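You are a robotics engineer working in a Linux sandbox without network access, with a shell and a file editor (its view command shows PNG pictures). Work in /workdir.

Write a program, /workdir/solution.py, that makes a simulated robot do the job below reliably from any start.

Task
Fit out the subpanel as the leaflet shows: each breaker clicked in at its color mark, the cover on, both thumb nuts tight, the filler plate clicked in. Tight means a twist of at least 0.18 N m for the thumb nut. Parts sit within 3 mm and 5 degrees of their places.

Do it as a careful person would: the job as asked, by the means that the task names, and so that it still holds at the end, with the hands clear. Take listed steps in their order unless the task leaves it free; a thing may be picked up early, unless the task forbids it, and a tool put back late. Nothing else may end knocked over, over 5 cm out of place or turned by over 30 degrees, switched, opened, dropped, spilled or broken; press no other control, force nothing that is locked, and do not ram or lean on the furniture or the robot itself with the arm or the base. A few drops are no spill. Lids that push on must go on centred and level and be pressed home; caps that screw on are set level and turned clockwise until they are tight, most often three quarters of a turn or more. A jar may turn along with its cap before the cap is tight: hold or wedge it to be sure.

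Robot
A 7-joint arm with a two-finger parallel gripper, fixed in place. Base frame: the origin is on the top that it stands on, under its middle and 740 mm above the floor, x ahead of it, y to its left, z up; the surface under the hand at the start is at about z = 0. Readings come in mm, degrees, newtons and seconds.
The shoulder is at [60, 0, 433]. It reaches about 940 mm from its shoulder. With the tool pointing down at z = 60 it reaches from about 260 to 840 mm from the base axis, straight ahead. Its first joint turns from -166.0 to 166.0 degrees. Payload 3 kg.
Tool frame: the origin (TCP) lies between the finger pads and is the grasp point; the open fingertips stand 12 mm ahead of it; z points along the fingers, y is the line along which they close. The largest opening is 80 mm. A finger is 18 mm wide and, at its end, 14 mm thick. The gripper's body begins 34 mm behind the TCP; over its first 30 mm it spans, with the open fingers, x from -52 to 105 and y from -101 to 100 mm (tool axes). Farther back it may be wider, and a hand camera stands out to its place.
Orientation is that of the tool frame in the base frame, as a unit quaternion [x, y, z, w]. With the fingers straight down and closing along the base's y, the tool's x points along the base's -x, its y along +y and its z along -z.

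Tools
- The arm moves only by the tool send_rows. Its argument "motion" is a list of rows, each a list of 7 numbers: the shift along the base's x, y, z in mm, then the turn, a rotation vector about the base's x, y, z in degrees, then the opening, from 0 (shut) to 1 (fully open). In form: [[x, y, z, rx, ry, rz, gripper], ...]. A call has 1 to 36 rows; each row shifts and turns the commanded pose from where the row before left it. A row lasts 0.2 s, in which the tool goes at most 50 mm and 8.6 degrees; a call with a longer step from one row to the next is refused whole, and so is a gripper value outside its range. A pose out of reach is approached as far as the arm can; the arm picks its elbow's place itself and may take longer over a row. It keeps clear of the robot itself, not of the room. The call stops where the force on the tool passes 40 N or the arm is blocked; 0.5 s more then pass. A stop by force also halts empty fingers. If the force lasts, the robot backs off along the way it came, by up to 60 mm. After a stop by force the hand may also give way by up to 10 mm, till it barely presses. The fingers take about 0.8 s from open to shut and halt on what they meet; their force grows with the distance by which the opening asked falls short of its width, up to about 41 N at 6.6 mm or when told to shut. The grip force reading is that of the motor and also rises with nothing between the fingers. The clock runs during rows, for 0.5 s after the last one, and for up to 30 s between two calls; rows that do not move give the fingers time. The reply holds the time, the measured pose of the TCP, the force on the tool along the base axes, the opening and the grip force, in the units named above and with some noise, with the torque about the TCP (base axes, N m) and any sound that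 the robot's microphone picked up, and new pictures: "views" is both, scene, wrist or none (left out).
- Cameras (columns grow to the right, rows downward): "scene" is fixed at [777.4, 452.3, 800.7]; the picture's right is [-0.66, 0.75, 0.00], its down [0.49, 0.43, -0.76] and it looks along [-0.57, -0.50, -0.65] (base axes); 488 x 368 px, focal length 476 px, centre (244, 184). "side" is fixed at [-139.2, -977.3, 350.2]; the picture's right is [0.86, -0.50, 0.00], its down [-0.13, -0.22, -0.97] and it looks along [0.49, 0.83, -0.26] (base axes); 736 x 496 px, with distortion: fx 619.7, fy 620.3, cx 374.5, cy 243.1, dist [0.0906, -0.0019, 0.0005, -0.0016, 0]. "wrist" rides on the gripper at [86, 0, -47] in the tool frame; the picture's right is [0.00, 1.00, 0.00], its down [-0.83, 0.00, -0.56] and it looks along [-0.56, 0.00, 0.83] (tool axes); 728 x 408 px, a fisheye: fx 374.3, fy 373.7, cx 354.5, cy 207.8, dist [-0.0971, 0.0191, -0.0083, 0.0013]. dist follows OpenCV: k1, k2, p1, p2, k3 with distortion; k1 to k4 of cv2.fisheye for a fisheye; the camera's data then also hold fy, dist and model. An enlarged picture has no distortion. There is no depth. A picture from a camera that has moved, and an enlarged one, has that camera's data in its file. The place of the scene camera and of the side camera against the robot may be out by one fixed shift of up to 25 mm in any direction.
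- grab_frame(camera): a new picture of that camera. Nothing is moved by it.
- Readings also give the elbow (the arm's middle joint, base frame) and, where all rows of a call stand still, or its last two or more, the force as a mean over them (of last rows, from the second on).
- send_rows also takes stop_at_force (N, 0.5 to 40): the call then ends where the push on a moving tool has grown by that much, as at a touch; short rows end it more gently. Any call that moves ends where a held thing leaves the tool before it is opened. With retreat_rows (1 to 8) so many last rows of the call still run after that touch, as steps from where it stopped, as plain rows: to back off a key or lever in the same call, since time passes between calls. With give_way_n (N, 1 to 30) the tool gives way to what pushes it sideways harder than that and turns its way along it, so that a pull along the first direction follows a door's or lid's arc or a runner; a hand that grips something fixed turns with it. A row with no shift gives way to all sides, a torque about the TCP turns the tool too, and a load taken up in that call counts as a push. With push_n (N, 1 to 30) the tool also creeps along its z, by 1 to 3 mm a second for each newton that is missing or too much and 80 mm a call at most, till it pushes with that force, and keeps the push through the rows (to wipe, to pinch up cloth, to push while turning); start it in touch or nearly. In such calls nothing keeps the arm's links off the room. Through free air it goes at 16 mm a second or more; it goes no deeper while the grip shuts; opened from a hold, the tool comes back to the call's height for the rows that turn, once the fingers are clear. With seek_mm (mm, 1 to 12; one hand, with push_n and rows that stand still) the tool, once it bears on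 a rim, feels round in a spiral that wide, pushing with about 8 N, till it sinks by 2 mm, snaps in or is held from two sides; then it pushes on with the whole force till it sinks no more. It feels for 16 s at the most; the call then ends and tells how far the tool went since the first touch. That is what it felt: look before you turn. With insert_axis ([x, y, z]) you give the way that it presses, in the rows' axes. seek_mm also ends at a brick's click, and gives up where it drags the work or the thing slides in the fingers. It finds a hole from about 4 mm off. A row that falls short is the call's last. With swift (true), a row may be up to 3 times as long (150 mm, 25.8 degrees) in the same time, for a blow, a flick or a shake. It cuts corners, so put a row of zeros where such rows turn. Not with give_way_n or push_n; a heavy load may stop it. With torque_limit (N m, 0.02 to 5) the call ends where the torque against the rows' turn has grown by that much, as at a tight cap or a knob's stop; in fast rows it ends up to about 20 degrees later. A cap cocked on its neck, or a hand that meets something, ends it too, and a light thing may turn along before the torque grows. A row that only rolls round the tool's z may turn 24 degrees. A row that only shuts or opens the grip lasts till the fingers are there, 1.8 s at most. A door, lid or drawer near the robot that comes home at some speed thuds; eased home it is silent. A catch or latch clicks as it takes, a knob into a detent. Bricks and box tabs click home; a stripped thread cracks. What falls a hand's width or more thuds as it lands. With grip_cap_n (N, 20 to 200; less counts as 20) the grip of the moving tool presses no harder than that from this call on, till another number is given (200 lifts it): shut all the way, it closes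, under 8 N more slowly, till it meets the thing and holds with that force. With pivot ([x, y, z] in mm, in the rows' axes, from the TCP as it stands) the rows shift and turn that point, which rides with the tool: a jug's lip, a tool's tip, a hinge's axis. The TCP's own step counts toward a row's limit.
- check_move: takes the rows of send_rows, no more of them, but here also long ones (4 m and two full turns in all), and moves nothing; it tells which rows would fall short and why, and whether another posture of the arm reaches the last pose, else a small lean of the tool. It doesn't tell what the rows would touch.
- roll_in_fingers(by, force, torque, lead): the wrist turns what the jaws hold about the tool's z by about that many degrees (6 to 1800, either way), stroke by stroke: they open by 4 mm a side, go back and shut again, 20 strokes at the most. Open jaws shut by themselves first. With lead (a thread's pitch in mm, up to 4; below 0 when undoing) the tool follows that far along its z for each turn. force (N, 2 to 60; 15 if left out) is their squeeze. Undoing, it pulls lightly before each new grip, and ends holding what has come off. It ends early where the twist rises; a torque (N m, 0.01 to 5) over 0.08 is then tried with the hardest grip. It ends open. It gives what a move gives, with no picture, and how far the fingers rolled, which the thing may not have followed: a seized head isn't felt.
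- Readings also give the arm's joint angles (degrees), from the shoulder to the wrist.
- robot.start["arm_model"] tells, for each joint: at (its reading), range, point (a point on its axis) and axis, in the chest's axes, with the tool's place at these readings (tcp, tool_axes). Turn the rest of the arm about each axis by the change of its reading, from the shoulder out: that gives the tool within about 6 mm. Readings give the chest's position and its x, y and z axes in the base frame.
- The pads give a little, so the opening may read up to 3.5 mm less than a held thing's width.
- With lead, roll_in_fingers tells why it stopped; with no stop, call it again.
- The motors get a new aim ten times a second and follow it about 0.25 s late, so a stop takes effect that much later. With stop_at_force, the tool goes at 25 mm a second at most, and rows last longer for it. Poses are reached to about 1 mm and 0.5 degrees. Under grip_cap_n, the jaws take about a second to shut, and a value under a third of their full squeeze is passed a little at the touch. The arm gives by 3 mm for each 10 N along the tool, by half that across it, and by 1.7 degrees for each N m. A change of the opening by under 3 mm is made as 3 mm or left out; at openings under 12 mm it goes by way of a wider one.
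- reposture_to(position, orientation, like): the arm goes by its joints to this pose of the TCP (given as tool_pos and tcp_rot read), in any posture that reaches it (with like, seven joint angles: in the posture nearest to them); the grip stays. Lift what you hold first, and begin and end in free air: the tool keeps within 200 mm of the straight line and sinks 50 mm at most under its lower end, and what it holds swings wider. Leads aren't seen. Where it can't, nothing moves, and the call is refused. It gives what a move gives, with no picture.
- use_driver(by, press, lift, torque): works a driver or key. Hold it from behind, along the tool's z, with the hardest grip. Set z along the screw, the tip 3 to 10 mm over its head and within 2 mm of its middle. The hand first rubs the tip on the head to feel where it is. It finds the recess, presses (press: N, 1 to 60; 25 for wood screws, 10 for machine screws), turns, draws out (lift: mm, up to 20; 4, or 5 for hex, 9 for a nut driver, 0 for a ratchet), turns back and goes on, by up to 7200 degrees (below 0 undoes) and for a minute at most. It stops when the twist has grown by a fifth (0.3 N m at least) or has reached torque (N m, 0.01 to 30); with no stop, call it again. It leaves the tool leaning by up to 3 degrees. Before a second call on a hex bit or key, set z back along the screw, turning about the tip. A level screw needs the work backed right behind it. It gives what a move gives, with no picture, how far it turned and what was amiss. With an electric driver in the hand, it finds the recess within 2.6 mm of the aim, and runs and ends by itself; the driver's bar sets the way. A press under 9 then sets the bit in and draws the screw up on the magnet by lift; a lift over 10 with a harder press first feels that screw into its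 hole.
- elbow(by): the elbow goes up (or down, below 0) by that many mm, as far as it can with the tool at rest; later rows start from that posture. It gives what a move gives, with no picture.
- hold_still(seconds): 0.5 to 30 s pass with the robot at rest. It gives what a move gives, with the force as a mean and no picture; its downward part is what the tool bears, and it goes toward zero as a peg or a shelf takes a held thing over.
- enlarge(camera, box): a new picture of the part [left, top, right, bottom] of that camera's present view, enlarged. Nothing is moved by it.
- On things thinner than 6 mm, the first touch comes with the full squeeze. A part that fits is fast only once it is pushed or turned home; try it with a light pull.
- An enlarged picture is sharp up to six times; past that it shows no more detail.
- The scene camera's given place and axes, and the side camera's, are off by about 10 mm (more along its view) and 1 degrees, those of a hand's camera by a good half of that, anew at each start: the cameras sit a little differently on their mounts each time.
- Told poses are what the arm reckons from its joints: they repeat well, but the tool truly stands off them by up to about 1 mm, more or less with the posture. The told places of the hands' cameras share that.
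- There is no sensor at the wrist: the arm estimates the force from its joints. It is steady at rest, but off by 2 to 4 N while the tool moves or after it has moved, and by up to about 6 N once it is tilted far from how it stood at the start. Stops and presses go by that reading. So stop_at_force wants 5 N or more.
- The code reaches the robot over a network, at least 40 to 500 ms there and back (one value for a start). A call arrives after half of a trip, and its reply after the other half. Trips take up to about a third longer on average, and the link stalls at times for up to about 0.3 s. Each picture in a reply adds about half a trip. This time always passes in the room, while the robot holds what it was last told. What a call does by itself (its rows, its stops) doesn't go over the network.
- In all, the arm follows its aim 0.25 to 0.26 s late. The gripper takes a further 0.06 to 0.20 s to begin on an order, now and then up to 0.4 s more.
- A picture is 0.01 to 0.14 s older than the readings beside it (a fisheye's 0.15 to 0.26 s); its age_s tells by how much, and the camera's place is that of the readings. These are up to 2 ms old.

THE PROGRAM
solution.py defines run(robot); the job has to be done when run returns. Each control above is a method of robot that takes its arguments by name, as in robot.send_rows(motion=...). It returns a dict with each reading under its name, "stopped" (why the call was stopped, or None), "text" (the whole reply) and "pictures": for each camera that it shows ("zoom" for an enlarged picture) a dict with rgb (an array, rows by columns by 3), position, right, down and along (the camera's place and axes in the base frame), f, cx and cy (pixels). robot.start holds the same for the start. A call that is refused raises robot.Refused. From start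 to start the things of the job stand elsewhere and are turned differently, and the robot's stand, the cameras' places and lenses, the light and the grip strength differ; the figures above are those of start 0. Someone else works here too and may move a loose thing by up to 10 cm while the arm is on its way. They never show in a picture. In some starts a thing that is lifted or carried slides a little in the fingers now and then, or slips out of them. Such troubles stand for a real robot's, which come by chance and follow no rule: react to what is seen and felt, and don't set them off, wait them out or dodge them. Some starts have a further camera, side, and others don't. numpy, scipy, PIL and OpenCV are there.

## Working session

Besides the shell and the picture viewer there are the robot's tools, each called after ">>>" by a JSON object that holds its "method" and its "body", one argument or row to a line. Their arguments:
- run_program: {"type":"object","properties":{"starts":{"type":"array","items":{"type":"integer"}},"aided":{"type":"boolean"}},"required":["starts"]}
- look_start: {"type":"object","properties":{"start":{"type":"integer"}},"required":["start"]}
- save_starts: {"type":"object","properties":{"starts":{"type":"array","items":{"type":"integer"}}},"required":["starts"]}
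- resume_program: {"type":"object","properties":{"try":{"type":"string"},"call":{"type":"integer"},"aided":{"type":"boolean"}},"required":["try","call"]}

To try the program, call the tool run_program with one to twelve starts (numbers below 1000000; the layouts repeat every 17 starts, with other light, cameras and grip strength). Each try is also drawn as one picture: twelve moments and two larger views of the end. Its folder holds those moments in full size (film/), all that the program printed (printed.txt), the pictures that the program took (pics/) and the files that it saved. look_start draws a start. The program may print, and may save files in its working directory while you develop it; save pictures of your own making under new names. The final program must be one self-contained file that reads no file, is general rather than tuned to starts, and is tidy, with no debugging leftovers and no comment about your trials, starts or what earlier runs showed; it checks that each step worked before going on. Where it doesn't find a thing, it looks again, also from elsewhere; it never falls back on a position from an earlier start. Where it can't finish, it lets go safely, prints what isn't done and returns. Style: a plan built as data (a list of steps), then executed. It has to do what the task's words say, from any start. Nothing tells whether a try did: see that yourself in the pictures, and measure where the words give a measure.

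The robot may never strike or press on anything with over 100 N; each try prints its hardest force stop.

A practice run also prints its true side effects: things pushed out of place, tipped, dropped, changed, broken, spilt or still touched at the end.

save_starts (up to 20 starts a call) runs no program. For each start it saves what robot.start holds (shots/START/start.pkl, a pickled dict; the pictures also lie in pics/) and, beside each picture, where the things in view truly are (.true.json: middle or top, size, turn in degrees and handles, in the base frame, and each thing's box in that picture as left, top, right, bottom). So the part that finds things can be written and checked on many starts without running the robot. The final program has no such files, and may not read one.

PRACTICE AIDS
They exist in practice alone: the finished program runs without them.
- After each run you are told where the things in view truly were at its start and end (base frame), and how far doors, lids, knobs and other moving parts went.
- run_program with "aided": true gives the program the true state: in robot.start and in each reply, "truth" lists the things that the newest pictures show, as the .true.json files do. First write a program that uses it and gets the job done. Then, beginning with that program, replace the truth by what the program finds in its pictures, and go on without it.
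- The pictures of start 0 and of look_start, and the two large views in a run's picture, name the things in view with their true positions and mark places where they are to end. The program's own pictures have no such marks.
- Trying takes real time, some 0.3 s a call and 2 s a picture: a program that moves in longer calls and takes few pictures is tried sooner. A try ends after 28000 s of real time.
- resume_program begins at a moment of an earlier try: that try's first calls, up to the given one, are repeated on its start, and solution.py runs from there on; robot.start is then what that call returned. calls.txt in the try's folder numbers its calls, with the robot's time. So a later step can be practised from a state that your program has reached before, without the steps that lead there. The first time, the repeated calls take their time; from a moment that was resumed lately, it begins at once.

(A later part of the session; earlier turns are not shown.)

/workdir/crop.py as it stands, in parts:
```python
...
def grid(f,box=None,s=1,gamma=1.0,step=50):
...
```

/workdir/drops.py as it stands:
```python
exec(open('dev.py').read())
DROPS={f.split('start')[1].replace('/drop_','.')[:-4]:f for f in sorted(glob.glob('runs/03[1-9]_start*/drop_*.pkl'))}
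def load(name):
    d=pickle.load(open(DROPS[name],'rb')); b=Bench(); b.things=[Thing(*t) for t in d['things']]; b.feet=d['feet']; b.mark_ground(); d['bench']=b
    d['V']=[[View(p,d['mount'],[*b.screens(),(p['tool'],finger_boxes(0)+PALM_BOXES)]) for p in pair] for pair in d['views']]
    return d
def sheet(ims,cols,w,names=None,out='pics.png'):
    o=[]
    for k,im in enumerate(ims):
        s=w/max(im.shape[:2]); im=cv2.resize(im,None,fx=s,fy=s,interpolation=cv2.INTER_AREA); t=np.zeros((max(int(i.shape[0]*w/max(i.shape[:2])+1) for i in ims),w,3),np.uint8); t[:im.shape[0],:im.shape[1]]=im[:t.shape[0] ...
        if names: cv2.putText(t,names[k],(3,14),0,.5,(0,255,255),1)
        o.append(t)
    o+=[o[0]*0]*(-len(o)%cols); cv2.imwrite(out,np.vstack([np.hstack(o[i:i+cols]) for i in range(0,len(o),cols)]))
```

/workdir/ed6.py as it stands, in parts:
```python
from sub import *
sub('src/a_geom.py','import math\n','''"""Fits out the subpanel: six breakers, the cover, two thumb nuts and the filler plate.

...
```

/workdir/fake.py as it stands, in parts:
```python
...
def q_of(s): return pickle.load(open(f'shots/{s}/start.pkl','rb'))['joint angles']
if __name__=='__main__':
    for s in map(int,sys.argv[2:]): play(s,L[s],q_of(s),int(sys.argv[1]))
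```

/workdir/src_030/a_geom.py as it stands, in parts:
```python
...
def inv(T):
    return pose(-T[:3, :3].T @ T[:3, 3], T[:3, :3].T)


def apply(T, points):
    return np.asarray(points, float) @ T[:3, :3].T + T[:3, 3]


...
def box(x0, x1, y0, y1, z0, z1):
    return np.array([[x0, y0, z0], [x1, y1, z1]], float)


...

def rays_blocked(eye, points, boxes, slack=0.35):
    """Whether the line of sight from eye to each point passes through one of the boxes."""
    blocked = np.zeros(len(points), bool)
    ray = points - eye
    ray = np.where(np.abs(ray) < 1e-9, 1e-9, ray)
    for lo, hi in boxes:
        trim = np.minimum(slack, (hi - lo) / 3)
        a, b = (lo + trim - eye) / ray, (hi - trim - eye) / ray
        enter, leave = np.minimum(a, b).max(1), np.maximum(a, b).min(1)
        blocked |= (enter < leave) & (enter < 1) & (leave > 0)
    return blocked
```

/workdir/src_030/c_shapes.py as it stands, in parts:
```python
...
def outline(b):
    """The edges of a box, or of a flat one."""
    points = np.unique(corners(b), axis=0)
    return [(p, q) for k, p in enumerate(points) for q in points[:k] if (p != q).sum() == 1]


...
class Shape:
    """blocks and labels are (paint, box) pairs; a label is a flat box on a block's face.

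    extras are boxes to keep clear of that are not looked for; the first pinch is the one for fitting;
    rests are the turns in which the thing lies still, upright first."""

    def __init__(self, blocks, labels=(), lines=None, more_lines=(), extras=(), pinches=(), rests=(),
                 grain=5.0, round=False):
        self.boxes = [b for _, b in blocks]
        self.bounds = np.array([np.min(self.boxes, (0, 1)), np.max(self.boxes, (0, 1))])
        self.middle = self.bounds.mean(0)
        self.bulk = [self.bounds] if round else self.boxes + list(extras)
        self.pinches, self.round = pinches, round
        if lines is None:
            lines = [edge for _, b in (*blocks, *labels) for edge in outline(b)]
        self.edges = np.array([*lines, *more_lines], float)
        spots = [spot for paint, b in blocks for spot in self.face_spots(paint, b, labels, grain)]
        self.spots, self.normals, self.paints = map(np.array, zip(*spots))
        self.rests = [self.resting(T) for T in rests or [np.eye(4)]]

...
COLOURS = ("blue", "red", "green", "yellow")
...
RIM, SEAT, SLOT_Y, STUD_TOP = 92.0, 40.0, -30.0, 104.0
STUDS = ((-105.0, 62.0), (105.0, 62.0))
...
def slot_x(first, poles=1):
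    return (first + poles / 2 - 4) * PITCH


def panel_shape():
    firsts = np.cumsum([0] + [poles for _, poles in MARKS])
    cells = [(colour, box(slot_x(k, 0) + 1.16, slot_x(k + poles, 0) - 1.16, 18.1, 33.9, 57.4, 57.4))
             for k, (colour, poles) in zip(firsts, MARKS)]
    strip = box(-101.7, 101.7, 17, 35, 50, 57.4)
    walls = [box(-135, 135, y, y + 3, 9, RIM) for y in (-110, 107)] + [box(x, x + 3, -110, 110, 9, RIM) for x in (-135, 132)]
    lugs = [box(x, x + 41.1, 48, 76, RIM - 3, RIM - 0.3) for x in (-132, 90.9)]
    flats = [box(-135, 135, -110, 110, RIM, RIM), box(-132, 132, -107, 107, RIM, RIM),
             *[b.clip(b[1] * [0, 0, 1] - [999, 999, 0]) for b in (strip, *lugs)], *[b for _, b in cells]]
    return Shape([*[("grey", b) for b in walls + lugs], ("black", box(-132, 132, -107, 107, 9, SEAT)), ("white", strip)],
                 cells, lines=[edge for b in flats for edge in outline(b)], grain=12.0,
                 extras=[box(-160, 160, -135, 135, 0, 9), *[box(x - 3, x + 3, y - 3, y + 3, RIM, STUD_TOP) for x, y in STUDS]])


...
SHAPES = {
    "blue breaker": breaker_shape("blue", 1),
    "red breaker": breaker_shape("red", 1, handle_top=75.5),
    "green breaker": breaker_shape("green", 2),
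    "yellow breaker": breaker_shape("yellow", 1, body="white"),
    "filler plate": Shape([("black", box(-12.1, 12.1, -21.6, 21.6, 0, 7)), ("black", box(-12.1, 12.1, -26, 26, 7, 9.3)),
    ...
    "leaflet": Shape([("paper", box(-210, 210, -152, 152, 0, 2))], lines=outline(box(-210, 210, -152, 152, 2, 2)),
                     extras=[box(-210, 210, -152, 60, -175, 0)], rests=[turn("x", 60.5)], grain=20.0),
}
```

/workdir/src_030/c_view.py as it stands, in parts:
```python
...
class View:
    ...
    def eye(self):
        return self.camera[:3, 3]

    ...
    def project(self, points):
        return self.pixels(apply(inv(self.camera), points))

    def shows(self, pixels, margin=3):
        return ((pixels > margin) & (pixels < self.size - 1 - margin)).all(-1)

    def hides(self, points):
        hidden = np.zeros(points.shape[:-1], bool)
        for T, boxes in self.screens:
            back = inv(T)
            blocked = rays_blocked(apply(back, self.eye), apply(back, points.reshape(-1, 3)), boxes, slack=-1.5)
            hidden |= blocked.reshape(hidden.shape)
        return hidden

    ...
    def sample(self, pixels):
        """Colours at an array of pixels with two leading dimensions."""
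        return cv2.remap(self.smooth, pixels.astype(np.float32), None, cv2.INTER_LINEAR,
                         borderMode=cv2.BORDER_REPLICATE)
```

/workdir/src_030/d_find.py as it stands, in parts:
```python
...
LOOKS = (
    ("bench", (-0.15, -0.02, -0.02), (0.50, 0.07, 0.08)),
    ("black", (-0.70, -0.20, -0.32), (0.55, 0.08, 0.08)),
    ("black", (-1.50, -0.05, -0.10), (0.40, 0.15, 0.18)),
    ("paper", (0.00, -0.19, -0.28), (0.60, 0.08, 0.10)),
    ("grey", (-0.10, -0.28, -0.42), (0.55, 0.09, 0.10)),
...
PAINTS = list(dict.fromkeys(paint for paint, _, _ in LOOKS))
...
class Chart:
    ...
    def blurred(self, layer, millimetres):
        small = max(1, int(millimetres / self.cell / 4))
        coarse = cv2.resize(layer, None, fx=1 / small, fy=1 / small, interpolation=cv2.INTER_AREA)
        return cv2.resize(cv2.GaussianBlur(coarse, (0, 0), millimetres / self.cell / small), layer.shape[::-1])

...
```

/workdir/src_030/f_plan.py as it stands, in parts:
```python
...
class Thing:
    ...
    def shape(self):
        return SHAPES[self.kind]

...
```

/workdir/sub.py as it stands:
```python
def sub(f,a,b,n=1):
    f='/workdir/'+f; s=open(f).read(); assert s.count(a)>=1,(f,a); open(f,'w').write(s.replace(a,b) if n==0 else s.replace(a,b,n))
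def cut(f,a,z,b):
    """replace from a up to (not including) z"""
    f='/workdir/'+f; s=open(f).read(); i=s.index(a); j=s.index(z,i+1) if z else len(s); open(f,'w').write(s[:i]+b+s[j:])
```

View /workdir/pics.png

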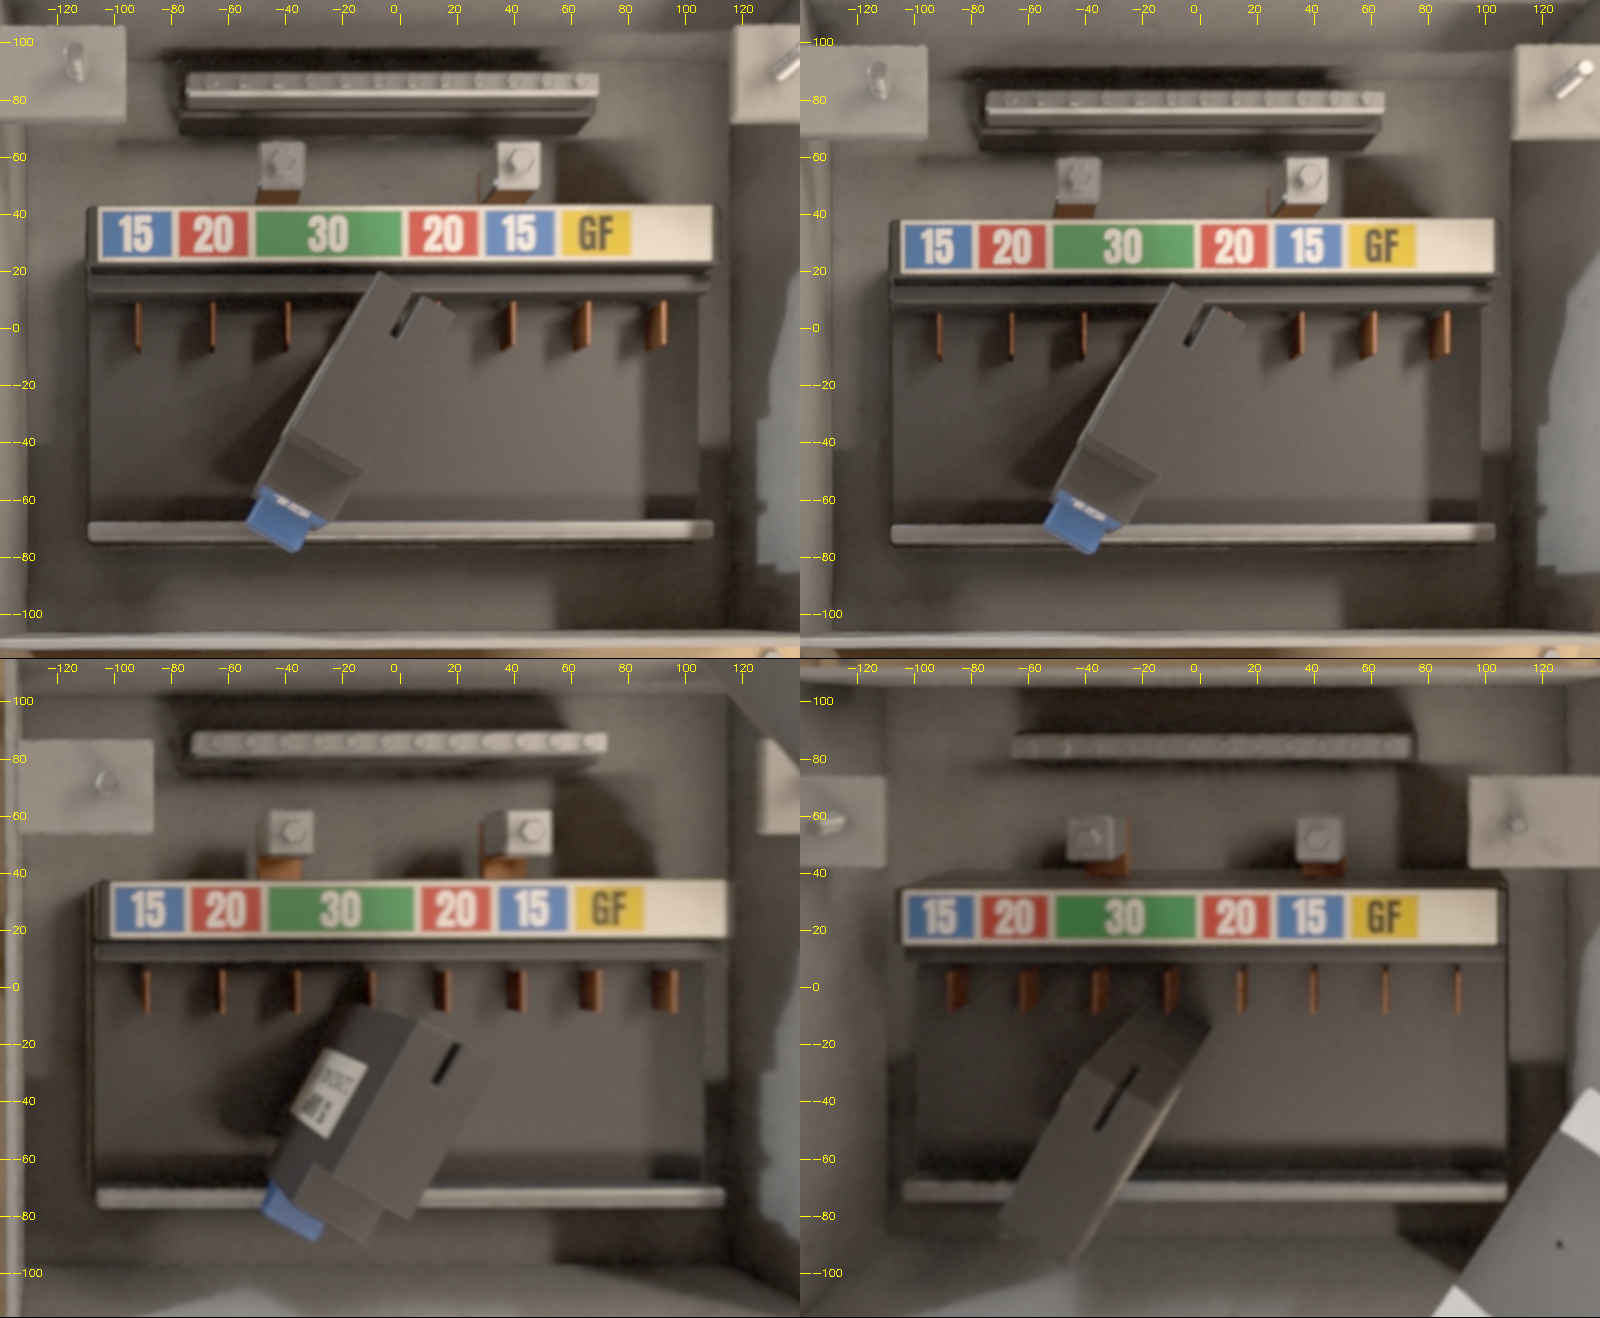

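```bash
cd /workdir && python3 - <<'E'
from sub import *
cut('src/a_geom.py','def rays_blocked',None,'''def entries(eye, points, b):
    """The share of the way from eye to each point at which a box is entered; infinite where it is missed."""
    ray = points - eye
    ray = np.where(np.abs(ray) < 1e-9, 1e-9, ray)
    near, far = (b[0] - eye) / ray, (b[1] - eye) / ray
    enter, leave = np.minimum(near, far).max(-1), np.maximum(near, far).min(-1)
    return np.where((enter < leave) & (leave > 0), enter, np.inf)


def rays_blocked(eye, points, boxes, slack=0.35):
    """Whether the line of sight from eye to each point passes through one of the boxes."""
    blocked = np.zeros(points.shape[:-1], bool)
    for lo, hi in boxes:
        trim = np.minimum(slack, (hi - lo) / 3)
        blocked |= entries(eye, points, (lo + trim, hi - trim)) < 1
    return blocked
''')
sub('src/c_view.py','''            blocked = rays_blocked(apply(back, self.eye), apply(back, points.reshape(-1, 3)), boxes, slack=-1.5)
            hidden |= blocked.reshape(hidden.shape)
''','''            hidden |= rays_blocked(apply(back, self.eye), apply(back, points), boxes, slack=-1.5)
''')
sub('src/c_shapes.py','''    extras are boxes to keep clear of that are not looked for;''','''    extras are further blocks, to keep clear of but not looked for;''')
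sub('src/c_shapes.py','''        self.bulk = [self.bounds] if round else self.boxes + list(extras)
''','''        self.bulk = [self.bounds] if round else self.boxes + [b for _, b in extras]
        self.painted = [*blocks, *extras, *[(paint, b + [[-0.3], [0.3]]) for paint, b in labels]]
''')
sub('src/c_shapes.py','''    return Shape([*[("grey", b) for b in walls + lugs], ("black", box(-132, 132, -107, 107, 9, SEAT)), ("white", strip)],
                 cells, lines=[edge for b in flats for edge in outline(b)], grain=12.0,
                 extras=[box(-160, 160, -135, 135, 0, 9), *[box(x - 3, x + 3, y - 3, y + 3, RIM, STUD_TOP) for x, y in STUDS]])
''','''    steel = [box(-106, 106, -76, -69, SEAT, 52), box(-69, 69, 80, 88, SEAT, 43),
             *[box(x, x + 16, 44, 60, SEAT, 52) for x in (-47, 31)],
             *[box(x - 3, x + 3, y - 3, y + 3, RIM, STUD_TOP) for x, y in STUDS]]
    stabs = [box(slot_x(k) - 1, slot_x(k) + 1, -9, 7, SEAT, 52) for k in range(8)]
    return Shape([*[("grey", b) for b in walls + lugs], ("black", box(-132, 132, -107, 107, 9, SEAT)), ("white", strip)],
                 cells, lines=[edge for b in flats for edge in outline(b)], grain=12.0,
                 extras=[("bench", box(-160, 160, -135, 135, 0, 9)), ("black", box(-106, 106, 9, 36, SEAT, 52)),
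                         *[("white", b) for b in steel], *[("red", b) for b in stabs]])
''')
sub('src/c_shapes.py','extras=[box(-210, 210, -152, 60, -175, 0)]','extras=[("bench", box(-210, 210, -152, 60, -175, 0))]')
E
cat > rum.py <<'E'
exec(open('drops.py').read())
SHADES={p:m for p,m,_ in LOOKS[::-1]}
class Back(Chart):
    def __init__(self, view, centre, half, cell, floor=0.0, things=()):
        self.view, self.cell, self.floor = view, cell, floor
        ticks = np.arange(-half, half, cell)
        self.grid = np.stack(np.meshgrid(centre[0] + ticks, centre[1] + ticks, floor, indexing="ij"), -1)[:, :, 0]
        pixels = view.project(self.grid)
        reach=np.full(self.grid.shape[:2],view.eye[2]/(view.eye[2]-floor)); behind=np.zeros(reach.shape,int)
        for thing in things:
            back=inv(thing.pose); eye,pts=apply(back,view.eye),apply(back,self.grid)
            for paint,b in thing.shape.painted:
                t=entries(eye,pts,b); behind[t<reach]=PAINTS.index(paint); reach=np.minimum(reach,t)
        surface=view.eye+(self.grid-view.eye)*reach[...,None]
        self.heights=surface[...,2]; self.behind=behind
        self.seen = view.shows(pixels) & ~view.hides(surface+(view.eye-surface)*.3)
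        blur = 0.4 * cell * view.focal[0] / (view.eye[2] - floor)
        picture = cv2.GaussianBlur(view.rgb.astype(np.float32), (0, 0), max(blur, 0.5))
        level = np.log(cv2.remap(picture, pixels.astype(np.float32), None, cv2.INTER_LINEAR) + 4)
        tones = np.dstack([level[..., 1], level[..., 0] - level[..., 1], level[..., 1] - level[..., 2]])
        warmth = tones[..., 1] + tones[..., 2]; bare=self.seen&(behind==0)
        tones -= np.median(tones[bare & (warmth >= np.median(warmth[bare]))], axis=0)
        usual=np.array([SHADES[p] for p in PAINTS],np.float32); off=tones-(usual-usual[0])[behind]
        plain = (self.seen & (np.abs(off[..., 1:]).max(-1) < 0.12)).astype(np.float32)
        tones[..., 0] -= self.blurred(off[..., 0] * plain, 70) / (self.blurred(plain, 70) + 0.02)
        self.tones = tones
        odds = np.full((len(PAINTS), *warmth.shape), 0.02, np.float32)
        for paint, mean, spread in LOOKS:
            odds[PAINTS.index(paint)] += np.exp(-0.5 * (((tones - mean) / spread) ** 2).sum(-1))
        due=np.array([cv2.dilate(np.uint8(behind==k),np.ones((5,5))) for k in range(len(PAINTS))])
        due[PAINTS.index('white')]|=due[[PAINTS.index(c) for c in (*COLOURS,'grey','paper')]].max(0)
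        expected=(odds*due).max(0)
        self.evidence = self.seen * np.clip(np.log(odds / (expected ** 0.6 * odds.max(0) ** 0.4)) / 2, -1, 1)
def charts_of(d):
    return [Back(p[0],d['point'],d['half']+30,1.5 if d['kind']!='cover' else 2.5,d['point'][2],d['bench'].things) for p in d['V']]
if __name__=='__main__':
    ims=[];names=[]
    for n in sys.argv[1:]:
        d=load(n); t0=time.time(); C=charts_of(d); print(time.time()-t0)
        c=C[0]; own=[p for p in ('blue','red','green','yellow','brass','grey','black') if p in SHAPES[d['kind']].paints][0]
        ims.append((255*(c.view.sample(c.view.project(c.grid))[:,:,::-1]/255)**.7).astype(np.uint8)); names.append(n)
        for p in (own,'white','black'):
            e=c.evidence[PAINTS.index(p)]; ims.append((np.dstack([np.maximum(-e,0)*.4,np.maximum(e,0),np.maximum(e,0)])*255).astype(np.uint8)); names.append(p)
    sheet(ims,8,236,names)
E
python3 rum.py 5000.1 5002.1 5003.1 5005.1 5008.1 5009.1 5011.3 5001.3 5004.3 5007.1 5000.3 5002.4
```

```text
4.043684959411621
3.9910953044891357
4.113433599472046
4.102434396743774
4.067861795425415
3.9745888710021973
3.796008348464966
3.630112648010254
3.6313209533691406
3.972623348236084
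2.651588201522827
2.3697376251220703
```

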